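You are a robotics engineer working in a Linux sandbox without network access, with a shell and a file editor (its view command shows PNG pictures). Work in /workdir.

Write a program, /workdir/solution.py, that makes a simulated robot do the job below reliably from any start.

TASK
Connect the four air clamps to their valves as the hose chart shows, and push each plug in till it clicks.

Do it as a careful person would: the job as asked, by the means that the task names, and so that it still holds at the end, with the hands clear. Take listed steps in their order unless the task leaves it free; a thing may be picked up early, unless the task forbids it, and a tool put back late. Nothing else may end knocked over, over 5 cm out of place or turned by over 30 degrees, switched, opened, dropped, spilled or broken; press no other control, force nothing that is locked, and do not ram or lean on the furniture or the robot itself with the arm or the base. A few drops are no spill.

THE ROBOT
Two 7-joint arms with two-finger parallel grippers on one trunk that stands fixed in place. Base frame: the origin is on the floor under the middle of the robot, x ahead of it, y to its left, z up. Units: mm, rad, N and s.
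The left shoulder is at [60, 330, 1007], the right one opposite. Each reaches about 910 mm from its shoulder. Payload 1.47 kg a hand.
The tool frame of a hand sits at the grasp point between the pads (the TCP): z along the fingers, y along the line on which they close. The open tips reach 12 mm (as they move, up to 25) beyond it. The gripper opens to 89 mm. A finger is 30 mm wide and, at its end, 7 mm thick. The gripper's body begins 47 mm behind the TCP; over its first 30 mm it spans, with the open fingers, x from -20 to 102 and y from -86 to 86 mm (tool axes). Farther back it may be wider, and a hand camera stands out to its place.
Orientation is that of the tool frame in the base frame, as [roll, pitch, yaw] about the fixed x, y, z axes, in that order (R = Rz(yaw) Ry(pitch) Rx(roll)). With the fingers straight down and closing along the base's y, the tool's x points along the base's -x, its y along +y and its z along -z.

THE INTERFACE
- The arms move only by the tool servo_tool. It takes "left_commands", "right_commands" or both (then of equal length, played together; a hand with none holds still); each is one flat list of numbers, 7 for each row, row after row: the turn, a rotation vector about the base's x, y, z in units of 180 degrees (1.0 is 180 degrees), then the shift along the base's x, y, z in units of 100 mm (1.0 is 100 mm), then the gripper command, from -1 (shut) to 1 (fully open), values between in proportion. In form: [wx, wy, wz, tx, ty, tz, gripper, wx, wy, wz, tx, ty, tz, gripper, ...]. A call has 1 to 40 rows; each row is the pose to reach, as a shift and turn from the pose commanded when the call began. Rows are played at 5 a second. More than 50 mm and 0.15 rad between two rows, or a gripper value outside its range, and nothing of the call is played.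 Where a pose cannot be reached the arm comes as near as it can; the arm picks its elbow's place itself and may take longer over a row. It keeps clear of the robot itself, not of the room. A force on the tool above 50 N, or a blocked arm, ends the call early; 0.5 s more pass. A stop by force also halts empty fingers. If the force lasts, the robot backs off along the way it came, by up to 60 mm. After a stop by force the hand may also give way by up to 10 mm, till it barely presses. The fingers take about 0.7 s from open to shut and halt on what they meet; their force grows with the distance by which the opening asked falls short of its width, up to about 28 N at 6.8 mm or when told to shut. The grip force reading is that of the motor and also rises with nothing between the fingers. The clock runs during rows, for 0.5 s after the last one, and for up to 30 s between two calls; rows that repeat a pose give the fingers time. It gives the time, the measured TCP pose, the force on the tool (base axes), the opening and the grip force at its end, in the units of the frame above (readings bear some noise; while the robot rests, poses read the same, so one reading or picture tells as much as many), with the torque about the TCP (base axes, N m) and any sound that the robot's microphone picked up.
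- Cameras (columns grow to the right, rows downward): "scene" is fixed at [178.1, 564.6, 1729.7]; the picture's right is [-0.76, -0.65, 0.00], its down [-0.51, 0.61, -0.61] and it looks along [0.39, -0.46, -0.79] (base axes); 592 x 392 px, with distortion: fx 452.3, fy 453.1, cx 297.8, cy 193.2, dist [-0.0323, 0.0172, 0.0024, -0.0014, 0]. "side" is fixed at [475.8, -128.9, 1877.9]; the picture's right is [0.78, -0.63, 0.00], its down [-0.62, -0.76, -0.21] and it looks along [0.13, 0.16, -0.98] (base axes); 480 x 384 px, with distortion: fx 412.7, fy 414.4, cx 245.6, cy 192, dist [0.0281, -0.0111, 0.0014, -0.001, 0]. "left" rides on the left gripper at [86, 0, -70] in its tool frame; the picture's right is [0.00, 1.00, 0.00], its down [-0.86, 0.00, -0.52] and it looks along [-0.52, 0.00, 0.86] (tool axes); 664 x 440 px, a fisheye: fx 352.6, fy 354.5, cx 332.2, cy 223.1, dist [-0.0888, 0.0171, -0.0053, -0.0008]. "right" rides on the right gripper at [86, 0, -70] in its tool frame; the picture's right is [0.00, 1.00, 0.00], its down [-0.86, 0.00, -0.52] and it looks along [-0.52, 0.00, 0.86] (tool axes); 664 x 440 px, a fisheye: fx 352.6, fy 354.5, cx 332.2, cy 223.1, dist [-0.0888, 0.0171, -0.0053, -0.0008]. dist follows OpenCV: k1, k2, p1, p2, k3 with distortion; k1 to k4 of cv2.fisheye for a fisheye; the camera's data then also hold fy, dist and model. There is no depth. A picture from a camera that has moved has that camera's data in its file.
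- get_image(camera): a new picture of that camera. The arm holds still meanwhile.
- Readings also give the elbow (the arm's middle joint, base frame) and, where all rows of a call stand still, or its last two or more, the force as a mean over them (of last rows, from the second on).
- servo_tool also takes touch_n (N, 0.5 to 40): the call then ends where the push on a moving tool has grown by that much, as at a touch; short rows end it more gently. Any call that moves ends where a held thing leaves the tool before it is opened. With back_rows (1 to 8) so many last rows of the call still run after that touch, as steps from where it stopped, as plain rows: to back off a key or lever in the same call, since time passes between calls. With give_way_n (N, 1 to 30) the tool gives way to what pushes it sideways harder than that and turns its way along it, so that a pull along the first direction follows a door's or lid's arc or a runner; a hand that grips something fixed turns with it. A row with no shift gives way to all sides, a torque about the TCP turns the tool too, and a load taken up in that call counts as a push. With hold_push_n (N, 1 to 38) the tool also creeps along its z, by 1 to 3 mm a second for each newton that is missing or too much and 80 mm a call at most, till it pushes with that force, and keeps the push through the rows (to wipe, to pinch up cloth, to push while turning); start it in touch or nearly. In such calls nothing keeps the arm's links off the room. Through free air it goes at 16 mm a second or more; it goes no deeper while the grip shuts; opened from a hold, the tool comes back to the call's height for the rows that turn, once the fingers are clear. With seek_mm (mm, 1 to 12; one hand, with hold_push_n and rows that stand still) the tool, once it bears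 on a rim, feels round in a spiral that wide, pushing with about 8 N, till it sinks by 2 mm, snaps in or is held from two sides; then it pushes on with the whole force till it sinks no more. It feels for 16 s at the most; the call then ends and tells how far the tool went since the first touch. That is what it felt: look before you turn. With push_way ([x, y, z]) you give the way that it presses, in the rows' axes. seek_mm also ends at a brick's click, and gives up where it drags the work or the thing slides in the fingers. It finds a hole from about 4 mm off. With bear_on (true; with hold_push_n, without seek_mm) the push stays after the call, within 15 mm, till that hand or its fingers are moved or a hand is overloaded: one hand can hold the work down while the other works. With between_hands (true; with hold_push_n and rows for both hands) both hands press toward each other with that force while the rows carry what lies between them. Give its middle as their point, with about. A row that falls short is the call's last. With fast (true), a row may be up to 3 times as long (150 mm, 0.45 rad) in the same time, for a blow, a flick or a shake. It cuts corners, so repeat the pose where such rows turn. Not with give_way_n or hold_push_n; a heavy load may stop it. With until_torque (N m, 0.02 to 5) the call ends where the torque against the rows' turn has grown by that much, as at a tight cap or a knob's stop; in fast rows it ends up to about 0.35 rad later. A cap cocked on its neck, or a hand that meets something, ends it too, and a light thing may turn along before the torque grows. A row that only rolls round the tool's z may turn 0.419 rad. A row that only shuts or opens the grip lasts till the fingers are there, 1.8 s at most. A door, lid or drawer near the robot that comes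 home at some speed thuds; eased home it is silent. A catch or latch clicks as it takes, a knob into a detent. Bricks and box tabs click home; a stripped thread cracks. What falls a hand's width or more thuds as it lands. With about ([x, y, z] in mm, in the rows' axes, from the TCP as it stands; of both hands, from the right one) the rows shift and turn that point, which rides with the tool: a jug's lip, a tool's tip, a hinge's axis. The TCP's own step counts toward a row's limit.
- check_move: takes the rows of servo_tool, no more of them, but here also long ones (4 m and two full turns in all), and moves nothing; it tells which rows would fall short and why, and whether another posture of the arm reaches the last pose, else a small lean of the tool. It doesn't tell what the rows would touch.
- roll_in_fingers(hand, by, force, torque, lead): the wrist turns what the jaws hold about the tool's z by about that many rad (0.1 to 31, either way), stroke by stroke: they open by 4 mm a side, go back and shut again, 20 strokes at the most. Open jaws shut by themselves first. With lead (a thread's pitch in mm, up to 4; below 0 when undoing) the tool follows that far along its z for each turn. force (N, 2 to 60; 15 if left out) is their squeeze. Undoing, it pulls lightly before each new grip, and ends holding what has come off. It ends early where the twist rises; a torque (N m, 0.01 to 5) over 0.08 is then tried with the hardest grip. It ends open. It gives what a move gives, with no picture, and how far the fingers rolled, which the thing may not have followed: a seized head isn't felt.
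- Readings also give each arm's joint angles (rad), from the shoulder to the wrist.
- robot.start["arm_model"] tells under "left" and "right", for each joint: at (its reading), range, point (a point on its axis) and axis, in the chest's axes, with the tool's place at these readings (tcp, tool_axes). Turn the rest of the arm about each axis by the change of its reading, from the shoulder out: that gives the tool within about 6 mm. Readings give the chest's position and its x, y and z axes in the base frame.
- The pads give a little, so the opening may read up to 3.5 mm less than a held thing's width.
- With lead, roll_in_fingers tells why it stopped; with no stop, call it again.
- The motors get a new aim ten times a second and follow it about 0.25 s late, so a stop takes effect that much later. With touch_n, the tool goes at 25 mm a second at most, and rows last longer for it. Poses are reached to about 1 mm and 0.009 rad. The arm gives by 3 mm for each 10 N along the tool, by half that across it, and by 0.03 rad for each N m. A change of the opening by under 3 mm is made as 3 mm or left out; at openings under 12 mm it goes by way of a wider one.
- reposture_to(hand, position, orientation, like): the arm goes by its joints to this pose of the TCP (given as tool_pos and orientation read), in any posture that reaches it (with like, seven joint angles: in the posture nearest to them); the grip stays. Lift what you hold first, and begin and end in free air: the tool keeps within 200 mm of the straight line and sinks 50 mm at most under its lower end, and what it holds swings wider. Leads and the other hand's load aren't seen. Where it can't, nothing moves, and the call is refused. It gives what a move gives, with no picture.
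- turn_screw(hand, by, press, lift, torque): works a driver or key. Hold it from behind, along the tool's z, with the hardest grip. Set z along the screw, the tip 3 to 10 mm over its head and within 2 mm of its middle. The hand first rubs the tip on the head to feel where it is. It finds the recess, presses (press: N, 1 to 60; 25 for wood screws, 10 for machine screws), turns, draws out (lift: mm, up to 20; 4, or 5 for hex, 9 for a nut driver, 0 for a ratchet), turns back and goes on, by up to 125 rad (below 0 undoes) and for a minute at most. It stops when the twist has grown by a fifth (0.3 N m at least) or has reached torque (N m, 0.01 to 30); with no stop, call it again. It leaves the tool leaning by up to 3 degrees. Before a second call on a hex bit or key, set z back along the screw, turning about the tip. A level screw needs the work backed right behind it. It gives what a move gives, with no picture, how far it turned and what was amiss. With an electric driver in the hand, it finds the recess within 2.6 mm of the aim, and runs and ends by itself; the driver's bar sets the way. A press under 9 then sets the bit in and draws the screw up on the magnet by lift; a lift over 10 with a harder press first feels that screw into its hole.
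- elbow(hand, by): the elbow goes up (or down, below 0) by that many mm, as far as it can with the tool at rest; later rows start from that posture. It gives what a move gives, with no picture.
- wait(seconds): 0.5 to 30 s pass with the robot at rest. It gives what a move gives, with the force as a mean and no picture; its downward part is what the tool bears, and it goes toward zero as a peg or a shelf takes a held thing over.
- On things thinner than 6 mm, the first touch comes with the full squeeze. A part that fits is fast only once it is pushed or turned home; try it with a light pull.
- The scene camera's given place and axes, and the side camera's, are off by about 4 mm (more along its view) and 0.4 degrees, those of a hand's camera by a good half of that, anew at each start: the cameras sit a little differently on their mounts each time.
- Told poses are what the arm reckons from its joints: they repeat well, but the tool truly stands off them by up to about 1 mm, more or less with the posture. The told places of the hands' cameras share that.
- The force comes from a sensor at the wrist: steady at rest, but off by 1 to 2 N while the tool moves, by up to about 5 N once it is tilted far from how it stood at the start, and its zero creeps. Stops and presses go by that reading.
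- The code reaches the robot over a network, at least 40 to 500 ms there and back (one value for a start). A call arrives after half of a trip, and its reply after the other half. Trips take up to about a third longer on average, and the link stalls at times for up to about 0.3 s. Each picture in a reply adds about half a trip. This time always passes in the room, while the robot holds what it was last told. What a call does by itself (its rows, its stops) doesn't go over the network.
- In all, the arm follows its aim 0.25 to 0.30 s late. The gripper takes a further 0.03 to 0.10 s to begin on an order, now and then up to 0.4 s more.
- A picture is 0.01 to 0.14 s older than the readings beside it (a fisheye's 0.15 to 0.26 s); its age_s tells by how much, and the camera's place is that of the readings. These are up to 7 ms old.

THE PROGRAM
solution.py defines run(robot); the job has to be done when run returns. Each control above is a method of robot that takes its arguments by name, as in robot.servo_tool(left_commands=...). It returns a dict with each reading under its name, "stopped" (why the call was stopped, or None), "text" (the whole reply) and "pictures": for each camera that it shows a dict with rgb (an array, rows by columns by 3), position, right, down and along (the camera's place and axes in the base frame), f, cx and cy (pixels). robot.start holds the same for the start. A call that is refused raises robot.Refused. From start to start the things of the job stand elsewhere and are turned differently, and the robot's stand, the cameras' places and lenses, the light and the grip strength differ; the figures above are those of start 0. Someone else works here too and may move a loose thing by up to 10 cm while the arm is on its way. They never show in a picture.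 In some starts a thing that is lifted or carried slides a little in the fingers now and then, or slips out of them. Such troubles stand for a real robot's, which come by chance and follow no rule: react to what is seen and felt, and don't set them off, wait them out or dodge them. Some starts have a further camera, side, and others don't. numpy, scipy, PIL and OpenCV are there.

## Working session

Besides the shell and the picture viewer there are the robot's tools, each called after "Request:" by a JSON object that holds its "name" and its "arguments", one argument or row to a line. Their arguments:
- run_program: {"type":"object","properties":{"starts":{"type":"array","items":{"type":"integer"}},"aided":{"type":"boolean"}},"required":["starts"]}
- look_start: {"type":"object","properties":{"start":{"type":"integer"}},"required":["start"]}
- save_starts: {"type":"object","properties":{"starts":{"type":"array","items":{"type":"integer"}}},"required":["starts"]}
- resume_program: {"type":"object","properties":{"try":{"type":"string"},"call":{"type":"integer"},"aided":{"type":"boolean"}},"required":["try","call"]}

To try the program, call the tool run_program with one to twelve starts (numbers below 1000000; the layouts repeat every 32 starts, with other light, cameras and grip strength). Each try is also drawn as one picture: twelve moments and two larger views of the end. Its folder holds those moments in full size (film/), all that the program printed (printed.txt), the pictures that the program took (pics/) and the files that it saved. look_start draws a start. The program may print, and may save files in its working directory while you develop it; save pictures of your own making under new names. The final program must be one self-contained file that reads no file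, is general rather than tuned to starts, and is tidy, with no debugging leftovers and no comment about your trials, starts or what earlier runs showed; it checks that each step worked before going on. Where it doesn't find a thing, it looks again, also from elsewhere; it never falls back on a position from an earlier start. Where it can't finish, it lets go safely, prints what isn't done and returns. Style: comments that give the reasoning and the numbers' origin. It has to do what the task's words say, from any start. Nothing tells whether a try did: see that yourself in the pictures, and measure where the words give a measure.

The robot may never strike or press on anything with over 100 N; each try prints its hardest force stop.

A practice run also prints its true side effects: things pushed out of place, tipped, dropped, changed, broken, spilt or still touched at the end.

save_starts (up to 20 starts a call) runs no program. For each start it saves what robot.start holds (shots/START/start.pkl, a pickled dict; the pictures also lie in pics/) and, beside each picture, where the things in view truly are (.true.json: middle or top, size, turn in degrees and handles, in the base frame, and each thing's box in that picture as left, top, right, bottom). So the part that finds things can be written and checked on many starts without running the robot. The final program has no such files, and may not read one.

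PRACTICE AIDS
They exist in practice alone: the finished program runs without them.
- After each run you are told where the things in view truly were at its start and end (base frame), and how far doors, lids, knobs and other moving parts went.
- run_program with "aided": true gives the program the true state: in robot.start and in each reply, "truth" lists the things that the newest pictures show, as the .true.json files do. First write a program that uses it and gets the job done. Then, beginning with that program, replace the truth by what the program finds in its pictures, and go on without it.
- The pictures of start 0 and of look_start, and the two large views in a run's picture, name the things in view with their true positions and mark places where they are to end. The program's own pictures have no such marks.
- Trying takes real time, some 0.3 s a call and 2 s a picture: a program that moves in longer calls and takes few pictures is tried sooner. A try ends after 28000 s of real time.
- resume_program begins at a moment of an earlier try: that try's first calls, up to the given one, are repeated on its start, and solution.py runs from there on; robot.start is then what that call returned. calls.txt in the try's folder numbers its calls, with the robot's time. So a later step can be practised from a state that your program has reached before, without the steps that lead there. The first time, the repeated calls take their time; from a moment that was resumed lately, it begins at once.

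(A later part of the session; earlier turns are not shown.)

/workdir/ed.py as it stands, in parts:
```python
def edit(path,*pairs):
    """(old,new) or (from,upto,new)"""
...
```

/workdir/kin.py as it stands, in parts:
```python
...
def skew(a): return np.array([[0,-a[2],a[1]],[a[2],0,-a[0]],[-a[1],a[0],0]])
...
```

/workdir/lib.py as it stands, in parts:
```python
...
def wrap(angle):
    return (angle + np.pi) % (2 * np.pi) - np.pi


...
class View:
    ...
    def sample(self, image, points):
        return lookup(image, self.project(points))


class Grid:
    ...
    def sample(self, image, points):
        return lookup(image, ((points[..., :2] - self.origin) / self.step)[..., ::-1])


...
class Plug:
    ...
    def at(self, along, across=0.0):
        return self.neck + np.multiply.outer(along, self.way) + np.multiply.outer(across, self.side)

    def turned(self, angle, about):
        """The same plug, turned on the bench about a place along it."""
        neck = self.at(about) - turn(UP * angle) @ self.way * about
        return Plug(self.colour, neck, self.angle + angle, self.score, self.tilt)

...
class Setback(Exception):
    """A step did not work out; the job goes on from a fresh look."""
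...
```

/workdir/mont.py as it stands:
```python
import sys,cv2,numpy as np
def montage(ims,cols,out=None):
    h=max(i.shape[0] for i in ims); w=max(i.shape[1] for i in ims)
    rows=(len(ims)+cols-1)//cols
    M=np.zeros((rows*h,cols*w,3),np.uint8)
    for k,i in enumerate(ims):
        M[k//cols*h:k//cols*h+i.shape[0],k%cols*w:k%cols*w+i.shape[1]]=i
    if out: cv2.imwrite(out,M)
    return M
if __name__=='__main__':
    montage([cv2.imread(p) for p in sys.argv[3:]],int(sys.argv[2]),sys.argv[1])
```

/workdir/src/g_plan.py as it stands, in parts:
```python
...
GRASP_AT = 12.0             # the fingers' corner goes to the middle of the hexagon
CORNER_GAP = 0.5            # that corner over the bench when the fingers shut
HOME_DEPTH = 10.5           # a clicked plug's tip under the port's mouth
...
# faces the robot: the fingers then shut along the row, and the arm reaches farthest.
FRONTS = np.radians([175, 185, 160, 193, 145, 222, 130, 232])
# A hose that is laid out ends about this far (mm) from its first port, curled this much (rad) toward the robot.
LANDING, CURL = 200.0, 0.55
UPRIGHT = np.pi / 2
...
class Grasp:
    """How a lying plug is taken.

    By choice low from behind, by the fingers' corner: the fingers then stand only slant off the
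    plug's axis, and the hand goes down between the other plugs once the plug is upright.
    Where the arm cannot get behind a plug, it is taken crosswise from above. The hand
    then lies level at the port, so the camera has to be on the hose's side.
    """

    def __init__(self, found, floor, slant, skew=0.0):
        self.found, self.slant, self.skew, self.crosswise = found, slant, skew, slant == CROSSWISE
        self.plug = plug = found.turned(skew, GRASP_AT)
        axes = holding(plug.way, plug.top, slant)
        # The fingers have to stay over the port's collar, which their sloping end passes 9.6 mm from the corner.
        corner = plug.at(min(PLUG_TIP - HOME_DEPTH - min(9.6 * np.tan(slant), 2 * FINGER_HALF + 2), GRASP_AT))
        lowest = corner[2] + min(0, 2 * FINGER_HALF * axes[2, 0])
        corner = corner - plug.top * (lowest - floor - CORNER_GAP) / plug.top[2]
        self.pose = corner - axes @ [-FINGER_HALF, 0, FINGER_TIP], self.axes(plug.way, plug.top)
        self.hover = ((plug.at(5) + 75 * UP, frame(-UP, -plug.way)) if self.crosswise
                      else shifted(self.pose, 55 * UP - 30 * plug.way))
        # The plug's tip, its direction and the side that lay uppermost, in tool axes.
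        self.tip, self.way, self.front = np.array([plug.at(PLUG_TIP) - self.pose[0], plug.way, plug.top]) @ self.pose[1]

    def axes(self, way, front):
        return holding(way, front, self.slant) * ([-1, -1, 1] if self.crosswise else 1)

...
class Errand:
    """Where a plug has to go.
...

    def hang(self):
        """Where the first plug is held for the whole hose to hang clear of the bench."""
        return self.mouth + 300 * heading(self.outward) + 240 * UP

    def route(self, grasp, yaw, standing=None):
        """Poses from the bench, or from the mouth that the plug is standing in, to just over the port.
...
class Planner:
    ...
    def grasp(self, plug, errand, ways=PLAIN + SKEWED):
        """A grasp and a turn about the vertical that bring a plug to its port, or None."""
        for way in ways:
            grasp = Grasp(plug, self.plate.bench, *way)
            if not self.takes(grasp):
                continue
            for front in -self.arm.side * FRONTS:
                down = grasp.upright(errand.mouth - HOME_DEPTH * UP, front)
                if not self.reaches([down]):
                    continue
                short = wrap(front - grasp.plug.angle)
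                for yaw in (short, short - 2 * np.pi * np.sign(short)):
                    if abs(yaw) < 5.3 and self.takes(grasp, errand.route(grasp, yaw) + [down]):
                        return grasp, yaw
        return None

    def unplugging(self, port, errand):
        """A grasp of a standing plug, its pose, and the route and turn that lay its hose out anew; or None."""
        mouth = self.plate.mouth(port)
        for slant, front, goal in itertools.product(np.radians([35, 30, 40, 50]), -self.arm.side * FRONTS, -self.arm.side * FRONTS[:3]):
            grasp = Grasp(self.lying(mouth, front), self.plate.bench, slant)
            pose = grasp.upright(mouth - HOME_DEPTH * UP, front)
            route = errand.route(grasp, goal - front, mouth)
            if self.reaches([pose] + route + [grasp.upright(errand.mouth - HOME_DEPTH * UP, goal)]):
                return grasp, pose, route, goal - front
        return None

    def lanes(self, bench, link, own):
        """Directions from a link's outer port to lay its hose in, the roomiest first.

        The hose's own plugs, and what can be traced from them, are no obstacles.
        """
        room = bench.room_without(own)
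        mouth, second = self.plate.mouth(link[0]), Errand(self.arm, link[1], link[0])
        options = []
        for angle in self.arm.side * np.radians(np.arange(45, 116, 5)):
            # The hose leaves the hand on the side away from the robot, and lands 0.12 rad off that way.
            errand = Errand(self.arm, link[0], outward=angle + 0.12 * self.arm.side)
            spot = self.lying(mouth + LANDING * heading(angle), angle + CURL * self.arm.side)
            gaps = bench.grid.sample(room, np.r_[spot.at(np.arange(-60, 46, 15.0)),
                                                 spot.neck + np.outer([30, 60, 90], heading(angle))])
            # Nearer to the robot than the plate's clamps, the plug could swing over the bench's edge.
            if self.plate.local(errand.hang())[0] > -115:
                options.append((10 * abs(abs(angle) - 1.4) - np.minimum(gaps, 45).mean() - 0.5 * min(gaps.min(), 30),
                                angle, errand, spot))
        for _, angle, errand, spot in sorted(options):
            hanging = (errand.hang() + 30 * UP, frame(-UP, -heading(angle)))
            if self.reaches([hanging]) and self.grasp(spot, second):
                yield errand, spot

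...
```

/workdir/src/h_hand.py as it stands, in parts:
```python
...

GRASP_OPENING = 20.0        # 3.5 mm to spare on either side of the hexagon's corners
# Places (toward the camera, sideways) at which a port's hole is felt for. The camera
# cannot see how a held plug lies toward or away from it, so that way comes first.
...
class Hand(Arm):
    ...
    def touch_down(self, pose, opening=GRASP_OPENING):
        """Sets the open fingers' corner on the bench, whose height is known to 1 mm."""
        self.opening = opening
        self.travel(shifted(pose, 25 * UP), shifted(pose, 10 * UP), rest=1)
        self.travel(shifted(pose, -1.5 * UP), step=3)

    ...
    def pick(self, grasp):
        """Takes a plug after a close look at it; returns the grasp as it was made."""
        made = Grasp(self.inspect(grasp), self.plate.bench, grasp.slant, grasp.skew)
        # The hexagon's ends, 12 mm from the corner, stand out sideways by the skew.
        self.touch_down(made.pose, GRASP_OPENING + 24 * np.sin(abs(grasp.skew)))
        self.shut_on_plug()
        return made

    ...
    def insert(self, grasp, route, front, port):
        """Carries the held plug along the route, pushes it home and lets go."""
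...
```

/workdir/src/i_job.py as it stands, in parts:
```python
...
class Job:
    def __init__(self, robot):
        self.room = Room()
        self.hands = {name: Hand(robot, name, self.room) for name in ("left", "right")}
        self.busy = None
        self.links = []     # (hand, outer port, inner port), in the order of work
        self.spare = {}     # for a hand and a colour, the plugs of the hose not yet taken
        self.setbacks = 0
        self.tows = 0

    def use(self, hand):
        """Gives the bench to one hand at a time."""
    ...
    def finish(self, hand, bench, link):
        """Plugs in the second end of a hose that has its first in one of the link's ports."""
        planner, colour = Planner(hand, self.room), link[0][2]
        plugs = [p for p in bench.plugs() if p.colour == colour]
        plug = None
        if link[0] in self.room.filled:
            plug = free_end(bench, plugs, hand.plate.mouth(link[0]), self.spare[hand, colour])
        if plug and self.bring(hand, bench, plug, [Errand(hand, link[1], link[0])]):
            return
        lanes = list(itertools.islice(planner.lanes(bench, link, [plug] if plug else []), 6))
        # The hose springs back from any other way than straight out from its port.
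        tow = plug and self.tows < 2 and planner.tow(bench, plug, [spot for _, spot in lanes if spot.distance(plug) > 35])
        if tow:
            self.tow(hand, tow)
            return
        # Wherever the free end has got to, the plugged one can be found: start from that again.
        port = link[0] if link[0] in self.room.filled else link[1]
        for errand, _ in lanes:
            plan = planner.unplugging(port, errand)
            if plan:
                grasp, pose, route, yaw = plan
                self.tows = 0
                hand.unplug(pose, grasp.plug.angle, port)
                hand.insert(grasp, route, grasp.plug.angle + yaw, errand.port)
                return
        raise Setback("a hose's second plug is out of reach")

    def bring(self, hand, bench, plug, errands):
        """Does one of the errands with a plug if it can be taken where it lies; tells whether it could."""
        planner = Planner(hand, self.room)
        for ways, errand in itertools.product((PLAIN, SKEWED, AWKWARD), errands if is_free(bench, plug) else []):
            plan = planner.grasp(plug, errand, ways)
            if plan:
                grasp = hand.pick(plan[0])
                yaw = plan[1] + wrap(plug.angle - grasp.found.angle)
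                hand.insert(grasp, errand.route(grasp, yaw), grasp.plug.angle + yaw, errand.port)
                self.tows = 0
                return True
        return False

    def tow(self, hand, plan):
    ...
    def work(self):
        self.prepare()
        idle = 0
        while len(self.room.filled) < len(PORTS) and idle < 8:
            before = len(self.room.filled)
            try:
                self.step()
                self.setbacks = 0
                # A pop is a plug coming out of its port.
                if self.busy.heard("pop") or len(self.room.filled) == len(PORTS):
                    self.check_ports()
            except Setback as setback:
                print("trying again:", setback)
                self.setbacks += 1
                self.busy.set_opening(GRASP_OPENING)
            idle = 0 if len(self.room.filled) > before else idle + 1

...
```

```bash
cd /workdir && cat ed.py && cat > /tmp/e1.py <<'EOF'
from ed import edit
edit('src/g_plan.py',
("FRONTS = np.radians([175, 185, 160, 193, 145, 222, 130, 232])", "FRONTS = np.radians([175, 185, 167, 160, 193, 145, 222, 130, 232])"),
("LANDING, CURL = 200.0, 0.55", "LANDING, CURL = 188.0, 0.56"),
('''    hand then lies level at the port''' if 0 else '''    then lies level at the port, so the camera has to be on the hose's side.
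    """
''', '''    then lies level at the port, so the camera has to be on the hose's side.
    Fingers that come down askew turn the plug as they shut: found is the plug before that, plug after.
    """
'''),
('''    def hang(self):''', '''    def fronts(self):
        """Where the camera may stand off the upright plug, best first."""
        fronts = -self.arm.side * FRONTS
        if self.outward is None:
            return fronts
        # A hose stays where it is laid if its plug ends up turned to suit; else its twist swings it round.
        return sorted(fronts, key=lambda front: abs(wrap(front - self.outward - self.arm.side * np.radians(98))))

    def hang(self):'''),
('''            for front in -self.arm.side * FRONTS:
                down''', '''            for front in errand.fronts():
                down'''),
("-self.arm.side * FRONTS, -self.arm.side * FRONTS[:3]):", "-self.arm.side * FRONTS, errand.fronts()[:3]):"),
('''and lands 0.12 rad off that way.
            errand = Errand(self.arm, link[0], outward=angle + 0.12 * self.arm.side)''', '''and lands 0.06 rad off that way.
            errand = Errand(self.arm, link[0], outward=angle + 0.06 * self.arm.side)'''),
("abs(abs(angle) - 1.4)", "abs(abs(angle) - 1.45)"),
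('''        self.plug = plug = found.turned(skew, GRASP_AT)
''', '''        self.plug = plug = found.turned(skew, GRASP_AT)
        # The hexagon's ends, 12 mm from the corner, stand out sideways by the skew.
        self.opening = GRASP_OPENING + 24 * np.sin(abs(skew))
'''),
('''CORNER_GAP = 0.5 ''', '''GRASP_OPENING = 20.0        # 3.5 mm to spare on either side of the hexagon's corners
CORNER_GAP = 0.5 '''),
('''    def axes(self, way, front):''', '''    def has_room(self, bench):
        """Whether the bench is bare where fingers that are opened wide for a skew come down."""
        corners = self.plug.at(GRASP_AT, np.array([-1, 1]) * (self.opening / 2 + 4))
        return abs(self.skew) < 0.3 or bench.grid.sample(bench.room, corners).min() > 3

    def axes(self, way, front):'''),
)
edit('src/h_hand.py',
('''GRASP_OPENING = 20.0        # 3.5 mm to spare on either side of the hexagon's corners
''', ''),
('''        # The hexagon's ends, 12 mm from the corner, stand out sideways by the skew.
        self.touch_down(made.pose, GRASP_OPENING + 24 * np.sin(abs(grasp.skew)))
''', '''        self.touch_down(made.pose, made.opening)
'''))
edit('src/i_job.py',
('''            plan = planner.grasp(plug, errand, ways)
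''', '''            plan = planner.grasp(plug, errand, [way for way in ways if Grasp(plug, hand.plate.bench, *way).has_room(bench)])
'''),
('''        self.setbacks = 0
        self.tows = 0

    def use''', '''        self.laid = {}      # for an outer port, the directions that its hose was laid in so far
        self.setbacks = 0
        self.tows = 0

    def use'''),
('''self.spare[hand, colour])
        if plug and''', '''self.spare[hand, colour])
            if not plug and not self.setbacks:
                raise Setback("a hose's second plug is not in sight")
        if plug and'''),
('''        for errand, _ in lanes:
            plan = planner.unplugging''', '''        # Laid in the same direction as before, the hose would land as before.
        used = self.laid.get(link[0], [])
        for errand, _ in sorted(lanes, key=lambda lane: sum(abs(lane[0].outward - angle) < 0.14 for angle in used)):
            plan = planner.unplugging'''),
('''                hand.insert(grasp, route, grasp.plug.angle + yaw, errand.port)
''', '''                self.deliver(hand, grasp, route, yaw, errand)
'''),
('''                self.tows = 0
                hand.unplug''', '''                hand.unplug'''),
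('''                hand.insert(grasp, errand.route(grasp, yaw), grasp.plug.angle + yaw, errand.port)
                self.tows = 0
                return True
        return False
''', '''                self.deliver(hand, grasp, errand.route(grasp, yaw), yaw, errand)
                return True
        return False

    def deliver(self, hand, grasp, route, yaw, errand):
        hand.insert(grasp, route, grasp.plug.angle + yaw, errand.port)
        self.tows = 0
        if errand.outward is not None:
            self.laid.setdefault(errand.port, []).append(errand.outward)
'''),
("idle < 8", "idle < 12"))
EOF
PYTHONPATH=. python3 /tmp/e1.py && ./build.sh debug_tail.py && python3 -c "import lib" && python3 t28.py 028 | tail -30
```

```text
def edit(path,*pairs):
    """(old,new) or (from,upto,new)"""
    s=open(path).read()
    for p in pairs:
        if len(p)==2:
            assert p[0] in s,(path,p[0]); s=s.replace(p[0],p[1])
        else:
            a=s.index(p[0]); b=s.index(p[1],a) if p[1] else len(s); s=s[:a]+p[2]+s[b:]
    open(path,'w').write(s)
1220 [0.61 1.23 1.61]
73
```

```bash
cd /workdir && cat t28.py; grep -n "has_room" src/*
```

```text
# new against logged detections over surveys
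import sys,pickle
from rr import *
from mont import montage
from multiprocessing import Pool
def job(run):
    out=[]
    for l in open(f'runs/{run}/log.txt'):
        m=re.match(r' *[\d.]+ #(\d+) plugs (.*)',l)
        if not m or not glob.glob(f'runs/{run}/m_%04d.jpg'%int(m[1])): continue
        old=[Plug(None,np.array([float(a),float(b),746.5]),np.radians(float(c)),float(d)) for a,b,c,d in re.findall(r'\((-?\d+),(-?\d+),(-?\d+)\|([\d.]+)\)',m[2])]
        M=survey(run,int(m[1])); new=M.plugs(); im,px=draw(M,2.)
        for p in new+[o for o in old if all(o.distance(p)>6 for p in new)]:
            o=min(old,key=p.distance,default=None); so=o.score if o and o.distance(p)<6 else 0; sn=p.score if p.colour else 0
            x,y=px(p.at(8)); crop=cv2.getRectSubPix(im,(100,100),(x,y)); cv2.putText(crop,'%s %.2f>%.2f'%(run[-2:],so,sn),(1,10),0,.36,(0,0,255),1)
            a=px(p.at(32)); cv2.circle(crop,(a[0]-x+50,a[1]-y+50),2,(0,0,255),-1)
            out.append((so,sn,crop,o.distance(p) if so else 0))
    return out
runs=[r[5:] for r in sorted(glob.glob('runs/%s_*'%sys.argv[1]))]
R=sum(Pool(2).map(job,runs),[]); pickle.dump(R,open('/tmp/t28.pkl','wb'))
print(len(R),np.percentile([r[3] for r in R if r[0]>.5],[50,90,99]))
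S=[r for r in R if (min(r[:2])<.5 and max(r[:2])>.35)]; S.sort(key=lambda r:-r[1]); print(len(S))
montage([r[2] for r in S[:112]],14,'v/a.png')
src/g_plan.py:66:    def has_room(self, bench):
src/i_job.py:142:            plan = planner.grasp(plug, errand, [way for way in ways if Grasp(plug, hand.plate.bench, *way).has_room(bench)])
```

View /workdir/v/a.png

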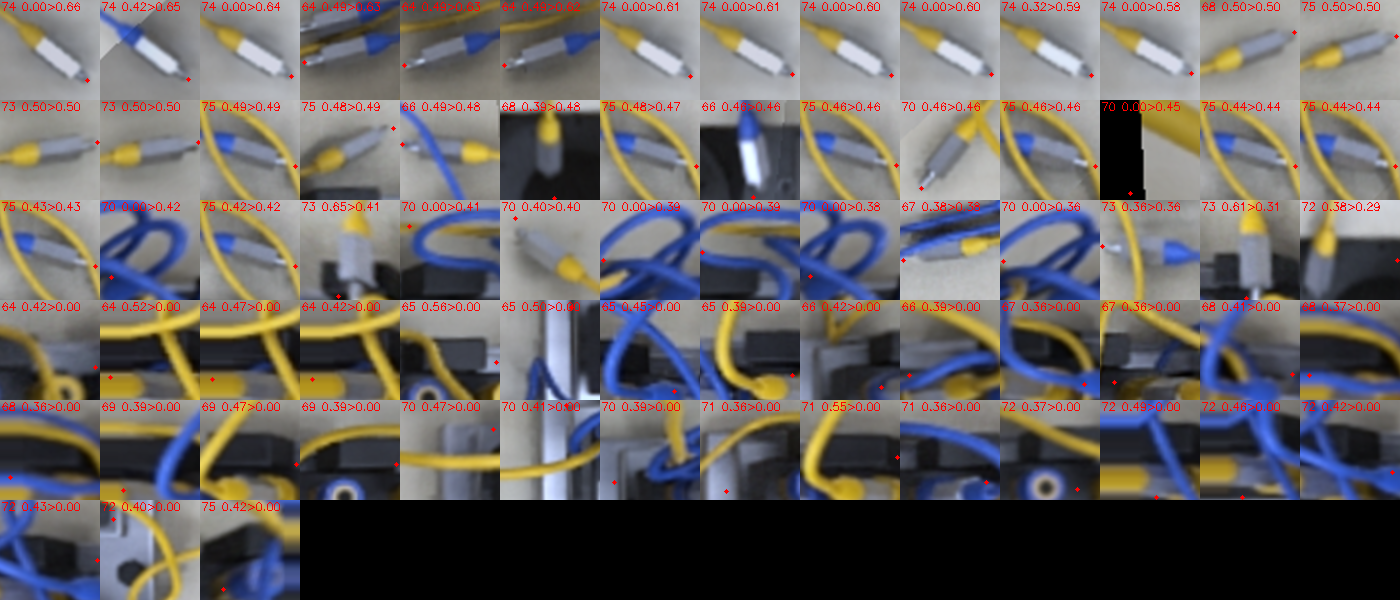

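Request:
{"name": "run_program", "arguments": {
  "starts": [76,77,78,79,80,81,82,83,84,85,86,87]
}}

```text
start 76: the program ran to its end; ended at 1497 s after 1056 calls; force stops 0; side effects: none; picture: runs/030_start76/film.png
truly, at the start (base frame, mm): blue hose middle [641.0, 351.0, 743.0]; blue hose plug middle [625.0, 245.0, 746.0], turned 73.0 degrees; blue hose plug middle [589.0, 257.0, 746.0], turned 64.0 degrees; yellow hose middle [539.0, -370.0, 743.0]; yellow hose plug middle [604.0, -284.0, 746.0], turned 63.0 degrees; yellow hose plug middle [570.0, -267.0, 746.0], turned 63.0 degrees; blue hose middle [723.0, -386.0, 743.0]; blue hose plug middle [698.0, -281.0, 746.0], turned 114.0 degrees; blue hose plug middle [663.0, -297.0, 746.0], turned 113.0 degrees; yellow hose middle [707.0, 352.0, 743.0]; yellow hose plug middle [706.0, 245.0, 746.0], turned 52.0 degrees; yellow hose plug middle [669.0, 252.0, 746.0], turned 37.0 degrees; blue hose middle [803.0, 208.0, 743.0]; blue hose plug middle [834.0, 103.0, 746.0], turned 97.0 degrees; blue hose plug middle [797.0, 108.0, 746.0], turned 73.0 degrees; yellow hose middle [760.0, -220.0, 743.0]
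truly, at the end (base frame, mm): blue hose middle [677.0, 41.0, 826.0]; blue hose plug middle [625.0, 119.0, 806.0], turned -178.0 degrees; blue hose plug middle [712.0, -43.0, 806.0], turned 154.0 degrees; yellow hose middle [687.0, -90.0, 813.0]; yellow hose plug middle [624.0, -158.0, 807.0], turned -6.0 degrees; yellow hose plug middle [712.0, 2.0, 806.0], turned 51.0 degrees; blue hose middle [686.0, -46.0, 821.0]; blue hose plug middle [624.0, -122.0, 807.0], turned -3.0 degrees; blue hose plug middle [711.0, 38.0, 807.0], turned 54.0 degrees; yellow hose middle [687.0, -3.0, 807.0]; yellow hose plug middle [624.0, 82.0, 807.0], turned -175.0 degrees; yellow hose plug middle [712.0, -78.0, 806.0], turned 154.0 degrees; blue hose middle [626.0, 107.0, 843.0]; blue hose plug middle [712.0, 118.0, 806.0], turned 162.0 degrees; blue hose plug middle [625.0, 38.0, 806.0], turned -170.0 degrees; yellow hose middle [695.0, -100.0, 891.0]
trying again: the plug did not go in
end t=1497 real=2368 calls=1056

start 77: the program ran to its end; ended at 1518 s after 862 calls; force stops 0; side effects: none; picture: runs/030_start77/film.png
truly, at the start (base frame, mm): blue hose middle [555.0, 297.0, 743.0]; blue hose plug middle [619.0, 211.0, 746.0], turned 117.0 degrees; blue hose plug middle [585.0, 194.0, 746.0], turned 116.0 degrees; yellow hose middle [529.0, -368.0, 743.0]; yellow hose plug middle [592.0, -282.0, 746.0], turned 64.0 degrees; yellow hose plug middle [558.0, -265.0, 746.0], turned 64.0 degrees; blue hose middle [683.0, -369.0, 743.0]; blue hose plug middle [685.0, -266.0, 746.0], turned 38.0 degrees; blue hose plug middle [648.0, -266.0, 746.0], turned 109.0 degrees; yellow hose middle [688.0, 323.0, 743.0]; yellow hose plug middle [704.0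, 217.0, 746.0], turned 88.0 degrees; yellow hose plug middle [666.0, 218.0, 746.0], turned 88.0 degrees; blue hose middle [786.0, 196.0, 743.0]; blue hose plug middle [823.0, 92.0, 746.0], turned 98.0 degrees; blue hose plug middle [785.0, 93.0, 746.0], turned 81.0 degrees; yellow hose middle [809.0, -283.0, 747.0]
truly, at the end (base frame, mm): blue hose middle [670.0, 34.0, 819.0]; blue hose plug middle [624.0, 118.0, 807.0], turned -171.0 degrees; blue hose plug middle [712.0, -43.0, 807.0], turned 132.0 degrees; yellow hose middle [688.0, -84.0, 822.0]; yellow hose plug middle [624.0, -159.0, 807.0], turned -21.0 degrees; yellow hose plug middle [712.0, 2.0, 806.0], turned 40.0 degrees; blue hose middle [703.0, -61.0, 816.0]; blue hose plug middle [624.0, -122.0, 807.0], turned -18.0 degrees; blue hose plug middle [712.0, 38.0, 806.0], turned 54.0 degrees; yellow hose middle [674.0, -2.0, 807.0]; yellow hose plug middle [624.0, 82.0, 807.0], turned -173.0 degrees; yellow hose plug middle [712.0, -78.0, 806.0], turned 152.0 degrees; blue hose middle [642.0, 86.0, 837.0]; blue hose plug middle [711.0, 118.0, 807.0], turned -137.0 degrees; blue hose plug middle [624.0, 38.0, 807.0], turned -173.0 degrees; yellow hose middle [712.0, -93.0, 846.0]
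end t=1518 real=2057 calls=862

start 78: the program ran to its end; ended at 1649 s after 991 calls; force stops 0; side effects: none; picture: runs/030_start78/film.png
truly, at the start (base frame, mm): blue hose middle [557.0, 338.0, 743.0]; blue hose plug middle [584.0, 234.0, 746.0], turned 94.0 degrees; blue hose plug middle [546.0, 231.0, 746.0], turned 94.0 degrees; yellow hose middle [592.0, -373.0, 743.0]; yellow hose plug middle [626.0, -271.0, 746.0], turned 81.0 degrees; yellow hose plug middle [588.0, -266.0, 746.0], turned 81.0 degrees; blue hose middle [684.0, -337.0, 743.0]; blue hose plug middle [706.0, -232.0, 746.0], turned 77.0 degrees; blue hose plug middle [668.0, -232.0, 746.0], turned 47.0 degrees; yellow hose middle [654.0, 327.0, 743.0]; yellow hose plug middle [686.0, 224.0, 746.0], turned 96.0 degrees; yellow hose plug middle [648.0, 220.0, 746.0], turned 97.0 degrees; blue hose middle [782.0, 299.0, 743.0]; blue hose plug middle [767.0, 193.0, 746.0], turned 107.0 degrees; blue hose plug middle [731.0, 205.0, 746.0], turned 46.0 degrees; yellow hose middle [736.0, -400.0, 743.0]
truly, at the end (base frame, mm): blue hose middle [675.0, 40.0, 821.0]; blue hose plug middle [624.0, 118.0, 806.0], turned -172.0 degrees; blue hose plug middle [712.0, -42.0, 807.0], turned 129.0 degrees; yellow hose middle [690.0, -100.0, 892.0]; yellow hose plug middle [712.0, -158.0, 806.0], turned -8.0 degrees; yellow hose plug middle [624.0, -78.0, 807.0], turned 49.0 degrees; blue hose middle [690.0, -50.0, 820.0]; blue hose plug middle [624.0, -123.0, 807.0], turned -4.0 degrees; blue hose plug middle [712.0, 38.0, 806.0], turned 55.0 degrees; yellow hose middle [694.0, 2.0, 822.0]; yellow hose plug middle [624.0, 82.0, 807.0], turned -175.0 degrees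; yellow hose plug middle [712.0, -78.0, 806.0], turned 129.0 degrees; blue hose middle [714.0, 64.0, 872.0]; blue hose plug middle [712.0, 118.0, 806.0], turned -164.0 degrees; blue hose plug middle [625.0, 38.0, 806.0], turned 125.0 degrees; yellow hose middle [703.0, -84.0, 816.0]
trying again: the plug did not go in
end t=1649 real=2344 calls=991

start 79: the program ran to its end; ended at 1502 s after 1016 calls; force stops 1, the hardest at 50 N; side effects: none; picture: runs/030_start79/film.png
truly, at the start (base frame, mm): blue hose middle [577.0, 333.0, 743.0]; blue hose plug middle [564.0, 226.0, 746.0], turned 73.0 degrees; blue hose plug middle [528.0, 237.0, 746.0], turned 73.0 degrees; yellow hose middle [609.0, -375.0, 743.0]; yellow hose plug middle [598.0, -275.0, 746.0], turned 24.0 degrees; yellow hose plug middle [564.0, -272.0, 746.0], turned 35.0 degrees; blue hose middle [657.0, -367.0, 743.0]; blue hose plug middle [690.0, -260.0, 746.0], turned 125.0 degrees; blue hose plug middle [653.0, -265.0, 746.0], turned -164.0 degrees; yellow hose middle [695.0, 330.0, 743.0]; yellow hose plug middle [690.0, 223.0, 746.0], turned 77.0 degrees; yellow hose plug middle [652.0, 232.0, 746.0], turned 77.0 degrees; blue hose middle [830.0, 220.0, 743.0]; blue hose plug middle [823.0, 113.0, 746.0], turned 61.0 degrees; blue hose plug middle [786.0, 122.0, 746.0], turned 63.0 degrees; yellow hose middle [807.0, -273.0, 746.0]
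truly, at the end (base frame, mm): blue hose middle [684.0, 37.0, 819.0]; blue hose plug middle [624.0, 118.0, 807.0], turned -168.0 degrees; blue hose plug middle [711.0, -43.0, 807.0], turned 153.0 degrees; yellow hose middle [654.0, -154.0, 876.0]; yellow hose plug middle [624.0, -78.0, 806.0], turned -69.0 degrees; yellow hose plug middle [712.0, -158.0, 806.0], turned 167.0 degrees; blue hose middle [705.0, -56.0, 816.0]; blue hose plug middle [624.0, -122.0, 807.0], turned 25.0 degrees; blue hose plug middle [712.0, 38.0, 806.0], turned 31.0 degrees; yellow hose middle [681.0, -1.0, 809.0]; yellow hose plug middle [624.0, 82.0, 806.0], turned -170.0 degrees; yellow hose plug middle [712.0, -78.0, 806.0], turned 125.0 degrees; blue hose middle [704.0, 41.0, 852.0]; blue hose plug middle [712.0, 118.0, 806.0], turned -160.0 degrees; blue hose plug middle [625.0, 38.0, 806.0], turned 127.0 degrees; yellow hose middle [692.0, -97.0, 819.0]
trying again: the right arm fell short of a pose (stopped in row 7 (right hand): the held thing left the tool; the commanded pose is now the measured one)
end t=1502 real=2058 calls=1016

start 80: the program ran to its end; ended at 1082 s after 718 calls; force stops 0; side effects: none; picture: runs/030_start80/film.png
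truly, at the start (base frame, mm): blue hose middle [551.0, 325.0, 743.0]; blue hose plug middle [579.0, 221.0, 746.0], turned 95.0 degrees; blue hose plug middle [542.0, 218.0, 746.0], turned 95.0 degrees; yellow hose middle [554.0, -375.0, 743.0]; yellow hose plug middle [562.0, -268.0, 746.0], turned 96.0 degrees; yellow hose plug middle [524.0, -273.0, 746.0], turned 96.0 degrees; blue hose middle [657.0, -372.0, 743.0]; blue hose plug middle [702.0, -275.0, 746.0], turned 75.0 degrees; blue hose plug middle [665.0, -266.0, 746.0], turned 75.0 degrees; yellow hose middle [664.0, 305.0, 743.0]; yellow hose plug middle [664.0, 198.0, 746.0], turned 79.0 degrees; yellow hose plug middle [627.0, 205.0, 746.0], turned 79.0 degrees; blue hose middle [814.0, 202.0, 743.0]; blue hose plug middle [814.0, 93.0, 746.0], turned 86.0 degrees; blue hose plug middle [781.0, 112.0, 746.0], turned 39.0 degrees; yellow hose middle [791.0, -225.0, 743.0]
truly, at the end (base frame, mm): blue hose middle [691.0, 43.0, 825.0]; blue hose plug middle [625.0, 118.0, 806.0], turned -172.0 degrees; blue hose plug middle [712.0, -42.0, 806.0], turned 134.0 degrees; yellow hose middle [698.0, -87.0, 817.0]; yellow hose plug middle [624.0, -159.0, 807.0], turned -7.0 degrees; yellow hose plug middle [712.0, 2.0, 806.0], turned 51.0 degrees; blue hose middle [706.0, -57.0, 820.0]; blue hose plug middle [625.0, -122.0, 806.0], turned -10.0 degrees; blue hose plug middle [712.0, 38.0, 806.0], turned 49.0 degrees; yellow hose middle [692.0, 3.0, 819.0]; yellow hose plug middle [624.0, 82.0, 806.0], turned -168.0 degrees; yellow hose plug middle [712.0, -78.0, 806.0], turned 127.0 degrees; blue hose middle [814.0, 202.0, 743.0]; blue hose plug middle [814.0, 93.0, 746.0], turned 86.0 degrees; blue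 hose plug middle [781.0, 112.0, 746.0], turned 39.0 degrees; yellow hose middle [713.0, -108.0, 857.0]
trying again: a plug is out of reach
trying again: a plug is out of reach
trying again: a plug is out of reach
trying again: a plug is out of reach
trying again: a plug is out of reach
trying again: a plug is out of reach
trying again: a plug is out of reach
trying again: a plug is out of reach
trying again: a plug is out of reach
trying again: a plug is out of reach
trying again: a plug is out of reach
trying again: a plug is out of reach
not done, no plug in: clamp 2 blue, clamp 2 yellow, clamp 3 blue, valve 1 blue, valve 1 yellow, valve 4 blue
end t=1082 real=1348 calls=718

start 81: the program ran to its end; ended at 1591 s after 1024 calls; force stops 0; side effects: none; picture: runs/030_start81/film.png
truly, at the start (base frame, mm): blue hose middle [603.0, 318.0, 743.0]; blue hose plug middle [621.0, 212.0, 746.0], turned 90.0 degrees; blue hose plug middle [583.0, 213.0, 746.0], turned 89.0 degrees; yellow hose middle [566.0, -352.0, 743.0]; yellow hose plug middle [585.0, -247.0, 746.0], turned 89.0 degrees; yellow hose plug middle [547.0, -246.0, 746.0], turned 89.0 degrees; blue hose middle [671.0, -404.0, 743.0]; blue hose plug middle [698.0, -300.0, 746.0], turned 86.0 degrees; blue hose plug middle [660.0, -297.0, 746.0], turned 86.0 degrees; yellow hose middle [664.0, 335.0, 743.0]; yellow hose plug middle [699.0, 234.0, 746.0], turned 98.0 degrees; yellow hose plug middle [661.0, 228.0, 746.0], turned 99.0 degrees; blue hose middle [840.0, 259.0, 744.0]; blue hose plug middle [841.0, 150.0, 746.0], turned 36.0 degrees; blue hose plug middle [805.0, 159.0, 746.0], turned 48.0 degrees; yellow hose middle [828.0, -278.0, 743.0]
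truly, at the end (base frame, mm): blue hose middle [677.0, 38.0, 824.0]; blue hose plug middle [624.0, 118.0, 807.0], turned -174.0 degrees; blue hose plug middle [712.0, -42.0, 806.0], turned 130.0 degrees; yellow hose middle [692.0, -75.0, 832.0]; yellow hose plug middle [624.0, -159.0, 807.0], turned 27.0 degrees; yellow hose plug middle [712.0, 2.0, 806.0], turned 52.0 degrees; blue hose middle [693.0, -51.0, 831.0]; blue hose plug middle [624.0, -123.0, 806.0], turned -4.0 degrees; blue hose plug middle [712.0, 38.0, 806.0], turned 27.0 degrees; yellow hose middle [676.0, -6.0, 809.0]; yellow hose plug middle [624.0, 82.0, 807.0], turned 176.0 degrees; yellow hose plug middle [712.0, -79.0, 807.0], turned 153.0 degrees; blue hose middle [702.0, 40.0, 856.0]; blue hose plug middle [712.0, 118.0, 806.0], turned -155.0 degrees; blue hose plug middle [624.0, 38.0, 806.0], turned 125.0 degrees; yellow hose middle [641.0, -150.0, 878.0]
trying again: the fingers shut to 0.0 mm, which is not the plug alone
trying again: the left arm fell short of a pose (stopped in row 13 (left hand): the held thing left the tool; the commanded pose is now the measured one)
trying again: a hose's second plug is not in sight
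end t=1591 real=2228 calls=1024

start 82: the program ran to its end; ended at 1245 s after 917 calls; force stops 0; side effects: none; picture: runs/030_start82/film.png
truly, at the start (base frame, mm): blue hose middle [591.0, 422.0, 743.0]; blue hose plug middle [615.0, 317.0, 746.0], turned 92.0 degrees; blue hose plug middle [577.0, 316.0, 746.0], turned 92.0 degrees; yellow hose middle [567.0, -272.0, 743.0]; yellow hose plug middle [589.0, -167.0, 746.0], turned 88.0 degrees; yellow hose plug middle [551.0, -166.0, 746.0], turned 88.0 degrees; blue hose middle [705.0, -304.0, 743.0]; blue hose plug middle [693.0, -198.0, 746.0], turned 107.0 degrees; blue hose plug middle [656.0, -209.0, 746.0], turned 107.0 degrees; yellow hose middle [676.0, 430.0, 743.0]; yellow hose plug middle [689.0, 323.0, 746.0], turned 86.0 degrees; yellow hose plug middle [651.0, 325.0, 746.0], turned 86.0 degrees; blue hose middle [808.0, 354.0, 743.0]; blue hose plug middle [845.0, 253.0, 746.0], turned 71.0 degrees; blue hose plug middle [807.0, 247.0, 746.0], turned 81.0 degrees; yellow hose middle [782.0, -227.0, 743.0]
truly, at the end (base frame, mm): blue hose middle [701.0, 144.0, 811.0]; blue hose plug middle [624.0, 218.0, 806.0], turned -175.0 degrees; blue hose plug middle [712.0, 58.0, 806.0], turned 131.0 degrees; yellow hose middle [695.0, 1.0, 890.0]; yellow hose plug middle [712.0, -58.0, 806.0], turned -13.0 degrees; yellow hose plug middle [626.0, 22.0, 807.0], turned 83.0 degrees; blue hose middle [682.0, 59.0, 811.0]; blue hose plug middle [624.0, -22.0, 807.0], turned -6.0 degrees; blue hose plug middle [712.0, 138.0, 806.0], turned 55.0 degrees; yellow hose middle [692.0, 112.0, 824.0]; yellow hose plug middle [624.0, 182.0, 807.0], turned -173.0 degrees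; yellow hose plug middle [712.0, 21.0, 807.0], turned 128.0 degrees; blue hose middle [707.0, 181.0, 877.0]; blue hose plug middle [712.0, 218.0, 806.0], turned -138.0 degrees; blue hose plug middle [624.0, 138.0, 808.0], turned 135.0 degrees; yellow hose middle [680.0, 12.0, 824.0]
end t=1244 real=1839 calls=917

start 83: the program ran to its end; ended at 1309 s after 967 calls; force stops 0; side effects: none; picture: runs/030_start83/film.png
truly, at the start (base frame, mm): blue hose middle [558.0, 295.0, 743.0]; blue hose plug middle [586.0, 191.0, 746.0], turned 95.0 degrees; blue hose plug middle [548.0, 188.0, 746.0], turned 94.0 degrees; yellow hose middle [549.0, -361.0, 743.0]; yellow hose plug middle [579.0, -258.0, 746.0], turned 83.0 degrees; yellow hose plug middle [541.0, -254.0, 746.0], turned 84.0 degrees; blue hose middle [740.0, -229.0, 745.0]; blue hose plug middle [814.0, -155.0, 746.0], turned 131.0 degrees; blue hose plug middle [776.0, -156.0, 746.0], turned 173.0 degrees; yellow hose middle [813.0, 241.0, 743.0]; yellow hose plug middle [815.0, 132.0, 746.0], turned 74.0 degrees; yellow hose plug middle [778.0, 141.0, 746.0], turned 69.0 degrees; blue hose middle [704.0, 310.0, 743.0]; blue hose plug middle [717.0, 204.0, 746.0], turned 87.0 degrees; blue hose plug middle [679.0, 206.0, 746.0], turned 86.0 degrees; yellow hose middle [733.0, -407.0, 743.0]
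truly, at the end (base frame, mm): blue hose middle [702.0, 44.0, 824.0]; blue hose plug middle [624.0, 118.0, 807.0], turned -162.0 degrees; blue hose plug middle [711.0, -42.0, 806.0], turned 128.0 degrees; yellow hose middle [689.0, -88.0, 819.0]; yellow hose plug middle [624.0, -158.0, 806.0], turned -7.0 degrees; yellow hose plug middle [712.0, 2.0, 806.0], turned 86.0 degrees; blue hose middle [653.0, -39.0, 820.0]; blue hose plug middle [624.0, -122.0, 807.0], turned -7.0 degrees; blue hose plug middle [712.0, 38.0, 806.0], turned -36.0 degrees; yellow hose middle [705.0, 23.0, 812.0]; yellow hose plug middle [624.0, 81.0, 807.0], turned -144.0 degrees; yellow hose plug middle [712.0, -78.0, 806.0], turned 155.0 degrees; blue hose middle [702.0, 40.0, 854.0]; blue hose plug middle [712.0, 118.0, 806.0], turned -166.0 degrees; blue hose plug middle [625.0, 38.0, 806.0], turned 125.0 degrees; yellow hose middle [711.0, -96.0, 865.0]
trying again: a hose's second plug is not in sight
end t=1309 real=1958 calls=967

start 84: the program ran to its end; ended at 1157 s after 835 calls; force stops 1, the hardest at 50 N; side effects: none; picture: runs/030_start84/film.png
truly, at the start (base frame, mm): blue hose middle [593.0, 296.0, 743.0]; blue hose plug middle [629.0, 195.0, 746.0], turned 95.0 degrees; blue hose plug middle [590.0, 188.0, 746.0], turned 86.0 degrees; yellow hose middle [578.0, -429.0, 743.0]; yellow hose plug middle [561.0, -323.0, 746.0], turned 109.0 degrees; yellow hose plug middle [525.0, -335.0, 746.0], turned 109.0 degrees; blue hose middle [670.0, -415.0, 743.0]; blue hose plug middle [700.0, -313.0, 746.0], turned 84.0 degrees; blue hose plug middle [663.0, -309.0, 746.0], turned 83.0 degrees; yellow hose middle [685.0, 311.0, 750.0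]; yellow hose plug middle [704.0, 200.0, 746.0], turned 8.0 degrees; yellow hose plug middle [662.0, 213.0, 746.0], turned -6.0 degrees; blue hose middle [838.0, 141.0, 743.0]; blue hose plug middle [834.0, 34.0, 746.0], turned 87.0 degrees; blue hose plug middle [797.0, 42.0, 746.0], turned 76.0 degrees; yellow hose middle [776.0, -344.0, 743.0]
truly, at the end (base frame, mm): blue hose middle [696.0, -4.0, 813.0]; blue hose plug middle [625.0, 68.0, 806.0], turned -145.0 degrees; blue hose plug middle [712.0, -92.0, 806.0], turned 155.0 degrees; yellow hose middle [695.0, -138.0, 814.0]; yellow hose plug middle [624.0, -208.0, 807.0], turned -35.0 degrees; yellow hose plug middle [712.0, -48.0, 806.0], turned 54.0 degrees; blue hose middle [684.0, -100.0, 824.0]; blue hose plug middle [624.0, -172.0, 806.0], turned -4.0 degrees; blue hose plug middle [712.0, -12.0, 806.0], turned 51.0 degrees; yellow hose middle [688.0, -53.0, 808.0]; yellow hose plug middle [624.0, 32.0, 806.0], turned -155.0 degrees; yellow hose plug middle [712.0, -128.0, 806.0], turned 156.0 degrees; blue hose middle [668.0, 78.0, 839.0]; blue hose plug middle [712.0, 68.0, 806.0], turned -138.0 degrees; blue hose plug middle [625.0, -13.0, 806.0], turned 141.0 degrees; yellow hose middle [695.0, -165.0, 847.0]
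end t=1157 real=1731 calls=835

start 85: the program ran to its end; ended at 1263 s after 909 calls; force stops 0; side effects: none; picture: runs/030_start85/film.png
truly, at the start (base frame, mm): blue hose middle [622.0, 294.0, 743.0]; blue hose plug middle [613.0, 187.0, 746.0], turned 75.0 degrees; blue hose plug middle [576.0, 197.0, 746.0], turned 75.0 degrees; yellow hose middle [584.0, -396.0, 743.0]; yellow hose plug middle [590.0, -289.0, 746.0], turned 97.0 degrees; yellow hose plug middle [552.0, -294.0, 746.0], turned 97.0 degrees; blue hose middle [648.0, -446.0, 743.0]; blue hose plug middle [677.0, -343.0, 746.0], turned 85.0 degrees; blue hose plug middle [639.0, -339.0, 746.0], turned 84.0 degrees; yellow hose middle [706.0, 281.0, 743.0]; yellow hose plug middle [699.0, 174.0, 746.0], turned 75.0 degrees; yellow hose plug middle [662.0, 183.0, 746.0], turned 114.0 degrees; blue hose middle [761.0, 148.0, 743.0]; blue hose plug middle [824.0, 61.0, 746.0], turned 114.0 degrees; blue hose plug middle [790.0, 44.0, 746.0], turned 115.0 degrees; yellow hose middle [780.0, -438.0, 743.0]
truly, at the end (base frame, mm): blue hose middle [685.0, -4.0, 812.0]; blue hose plug middle [624.0, 68.0, 806.0], turned -167.0 degrees; blue hose plug middle [711.0, -92.0, 807.0], turned 127.0 degrees; yellow hose middle [685.0, -140.0, 815.0]; yellow hose plug middle [624.0, -209.0, 807.0], turned -4.0 degrees; yellow hose plug middle [712.0, -48.0, 807.0], turned 48.0 degrees; blue hose middle [704.0, -108.0, 815.0]; blue hose plug middle [624.0, -172.0, 807.0], turned -5.0 degrees; blue hose plug middle [712.0, -12.0, 806.0], turned 26.0 degrees; yellow hose middle [682.0, -52.0, 810.0]; yellow hose plug middle [624.0, 32.0, 806.0], turned 175.0 degrees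; yellow hose plug middle [712.0, -128.0, 806.0], turned 122.0 degrees; blue hose middle [679.0, 48.0, 893.0]; blue hose plug middle [711.0, 67.0, 807.0], turned -159.0 degrees; blue hose plug middle [625.0, -12.0, 806.0], turned 125.0 degrees; yellow hose middle [709.0, -172.0, 877.0]
end t=1263 real=1889 calls=909

start 86: the program ran to its end; ended at 1288 s after 915 calls; force stops 0; side effects: none; picture: runs/030_start86/film.png
truly, at the start (base frame, mm): blue hose middle [613.0, 332.0, 743.0]; blue hose plug middle [633.0, 226.0, 746.0], turned 90.0 degrees; blue hose plug middle [595.0, 226.0, 746.0], turned 90.0 degrees; yellow hose middle [516.0, -345.0, 743.0]; yellow hose plug middle [584.0, -262.0, 746.0], turned 60.0 degrees; yellow hose plug middle [551.0, -243.0, 746.0], turned 60.0 degrees; blue hose middle [655.0, -393.0, 743.0]; blue hose plug middle [698.0, -295.0, 746.0], turned 76.0 degrees; blue hose plug middle [661.0, -286.0, 746.0], turned 76.0 degrees; yellow hose middle [677.0, 319.0, 743.0]; yellow hose plug middle [706.0, 216.0, 746.0], turned 95.0 degrees; yellow hose plug middle [669.0, 212.0, 746.0], turned 95.0 degrees; blue hose middle [764.0, 317.0, 743.0]; blue hose plug middle [777.0, 210.0, 746.0], turned 87.0 degrees; blue hose plug middle [739.0, 212.0, 746.0], turned 87.0 degrees; yellow hose middle [754.0, -342.0, 743.0]
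truly, at the end (base frame, mm): blue hose middle [673.0, 37.0, 822.0]; blue hose plug middle [624.0, 118.0, 807.0], turned -175.0 degrees; blue hose plug middle [712.0, -42.0, 806.0], turned 139.0 degrees; yellow hose middle [709.0, -98.0, 855.0]; yellow hose plug middle [712.0, -158.0, 806.0], turned -16.0 degrees; yellow hose plug middle [625.0, -78.0, 806.0], turned 24.0 degrees; blue hose middle [700.0, -47.0, 823.0]; blue hose plug middle [624.0, -122.0, 806.0], turned -4.0 degrees; blue hose plug middle [712.0, 38.0, 807.0], turned 51.0 degrees; yellow hose middle [692.0, -5.0, 810.0]; yellow hose plug middle [624.0, 82.0, 807.0], turned 172.0 degrees; yellow hose plug middle [713.0, -78.0, 807.0], turned 154.0 degrees; blue hose middle [697.0, 37.0, 849.0]; blue hose plug middle [712.0, 118.0, 806.0], turned -166.0 degrees; blue hose plug middle [625.0, 38.0, 806.0], turned 125.0 degrees; yellow hose middle [687.0, -90.0, 817.0]
end t=1288 real=1874 calls=915

start 87: the program ran to its end; ended at 1176 s after 869 calls; force stops 0; side effects: none; picture: runs/030_start87/film.png
truly, at the start (base frame, mm): blue hose middle [559.0, 305.0, 743.0]; blue hose plug middle [609.0, 210.0, 746.0], turned 108.0 degrees; blue hose plug middle [573.0, 198.0, 746.0], turned 107.0 degrees; yellow hose middle [598.0, -386.0, 750.0]; yellow hose plug middle [575.0, -286.0, 746.0], turned 18.0 degrees; yellow hose plug middle [531.0, -298.0, 746.0], turned 30.0 degrees; blue hose middle [621.0, -344.0, 744.0]; blue hose plug middle [682.0, -256.0, 746.0], turned 149.0 degrees; blue hose plug middle [647.0, -240.0, 746.0], turned 141.0 degrees; yellow hose middle [681.0, 340.0, 743.0]; yellow hose plug middle [697.0, 233.0, 746.0], turned 87.0 degrees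; yellow hose plug middle [659.0, 235.0, 746.0], turned 87.0 degrees; blue hose middle [797.0, 201.0, 743.0]; blue hose plug middle [847.0, 106.0, 746.0], turned 108.0 degrees; blue hose plug middle [810.0, 94.0, 746.0], turned 107.0 degrees; yellow hose middle [843.0, -271.0, 743.0]
truly, at the end (base frame, mm): blue hose middle [668.0, 31.0, 806.0]; blue hose plug middle [625.0, 118.0, 806.0], turned -176.0 degrees; blue hose plug middle [712.0, -42.0, 806.0], turned 137.0 degrees; yellow hose middle [696.0, -87.0, 812.0]; yellow hose plug middle [624.0, -159.0, 806.0], turned -6.0 degrees; yellow hose plug middle [712.0, 2.0, 806.0], turned 45.0 degrees; blue hose middle [698.0, -61.0, 819.0]; blue hose plug middle [624.0, -122.0, 807.0], turned -34.0 degrees; blue hose plug middle [712.0, 38.0, 806.0], turned 47.0 degrees; yellow hose middle [673.0, -4.0, 811.0]; yellow hose plug middle [625.0, 82.0, 806.0], turned -172.0 degrees; yellow hose plug middle [712.0, -78.0, 806.0], turned 141.0 degrees; blue hose middle [689.0, 66.0, 896.0]; blue hose plug middle [712.0, 118.0, 806.0], turned -163.0 degrees; blue hose plug middle [625.0, 38.0, 806.0], turned 125.0 degrees; yellow hose middle [696.0, -77.0, 850.0]
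end t=1176 real=1798 calls=869
```

```bash
cd /workdir; ls runs/030_start80 | head -50; python3 lg.py 030_start80 | tail -60 | cut -c1-260
```

```text
c_0054.jpg
c_0057.jpg
c_0097.jpg
c_0100.jpg
c_0155.jpg
c_0158.jpg
c_0211.jpg
c_0214.jpg
c_0272.jpg
c_0275.jpg
c_0327.jpg
c_0330.jpg
c_0386.jpg
c_0389.jpg
c_0439.jpg
c_0442.jpg
c_0499.jpg
c_0502.jpg
c_0558.jpg
c_0561.jpg
calls.txt
film
film.png
log.txt
m_0050.jpg
m_0091.jpg
m_0151.jpg
m_0205.jpg
m_0268.jpg
m_0323.jpg
m_0382.jpg
m_0433.jpg
m_0495.jpg
m_0552.jpg
m_0608.jpg
m_0617.jpg
m_0627.jpg
m_0637.jpg
m_0646.jpg
m_0656.jpg
m_0666.jpg
m_0675.jpg
m_0685.jpg
m_0695.jpg
m_0704.jpg
m_0714.jpg
pics
printed.txt
solution.py

  69 #50 B l >C1y/35 y(667,211,-101|0.82) 
 132 #91 F l >V3y/35s-10 rg y(648,280,116|0.68) 
 228 #151 B l >C1b/35 rg b(579,233,-87|0.85) 
 308 #205 F l t0 >V3b/35 rg b(632,309,120|0.83) 
 409 #268 B r >C4b/35 rg b(699,-285,77|0.83) 
 489 #323 F r >V2b/40 rg b(632,-304,-124|0.79) 
 581 #382 B r >C4y/35 rg y(563,-279,99|0.75) 
 657 #433 F r >V2y/35 rg y(641,-341,-118|0.77) 
 756 #495 B r >V4y/35f160 ?/-22 ?/14 rg y(856,-155,57|0.56) 
 842 #552 F r >C3y/40s20 rg y(670,-348,-131|0.81) 
 934 #608 B r b(850,-251,117|0.91) V4b@-93- !ug is out of reach
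 946 #617 B r b(849,-250,118|0.95) V4b@-93- !ug is out of reach
 960 #627 B r b(850,-250,118|0.90) V4b@-93- !ug is out of reach
 972 #637 B r b(850,-251,117|0.89) V4b@-93- !ug is out of reach
 985 #646 B r b(849,-251,117|0.97) V4b@-93- !ug is out of reach
 998 #656 B r b(850,-251,118|0.87) V4b@-93- !ug is out of reach
1011 #666 B r b(850,-251,117|0.91) V4b@-93- !ug is out of reach
1023 #675 B r b(849,-251,118|0.95) V4b@-93- !ug is out of reach
1037 #685 B r b(850,-251,118|0.86) V4b@-93- !ug is out of reach
1050 #695 B r b(849,-251,117|0.84) V4b@-93- !ug is out of reach
1062 #704 B r b(849,-251,118|0.93) V4b@-93- !ug is out of reach
1075 #714 B r b(850,-251,117|0.87) V4b@-93- !ug is out of reach
```

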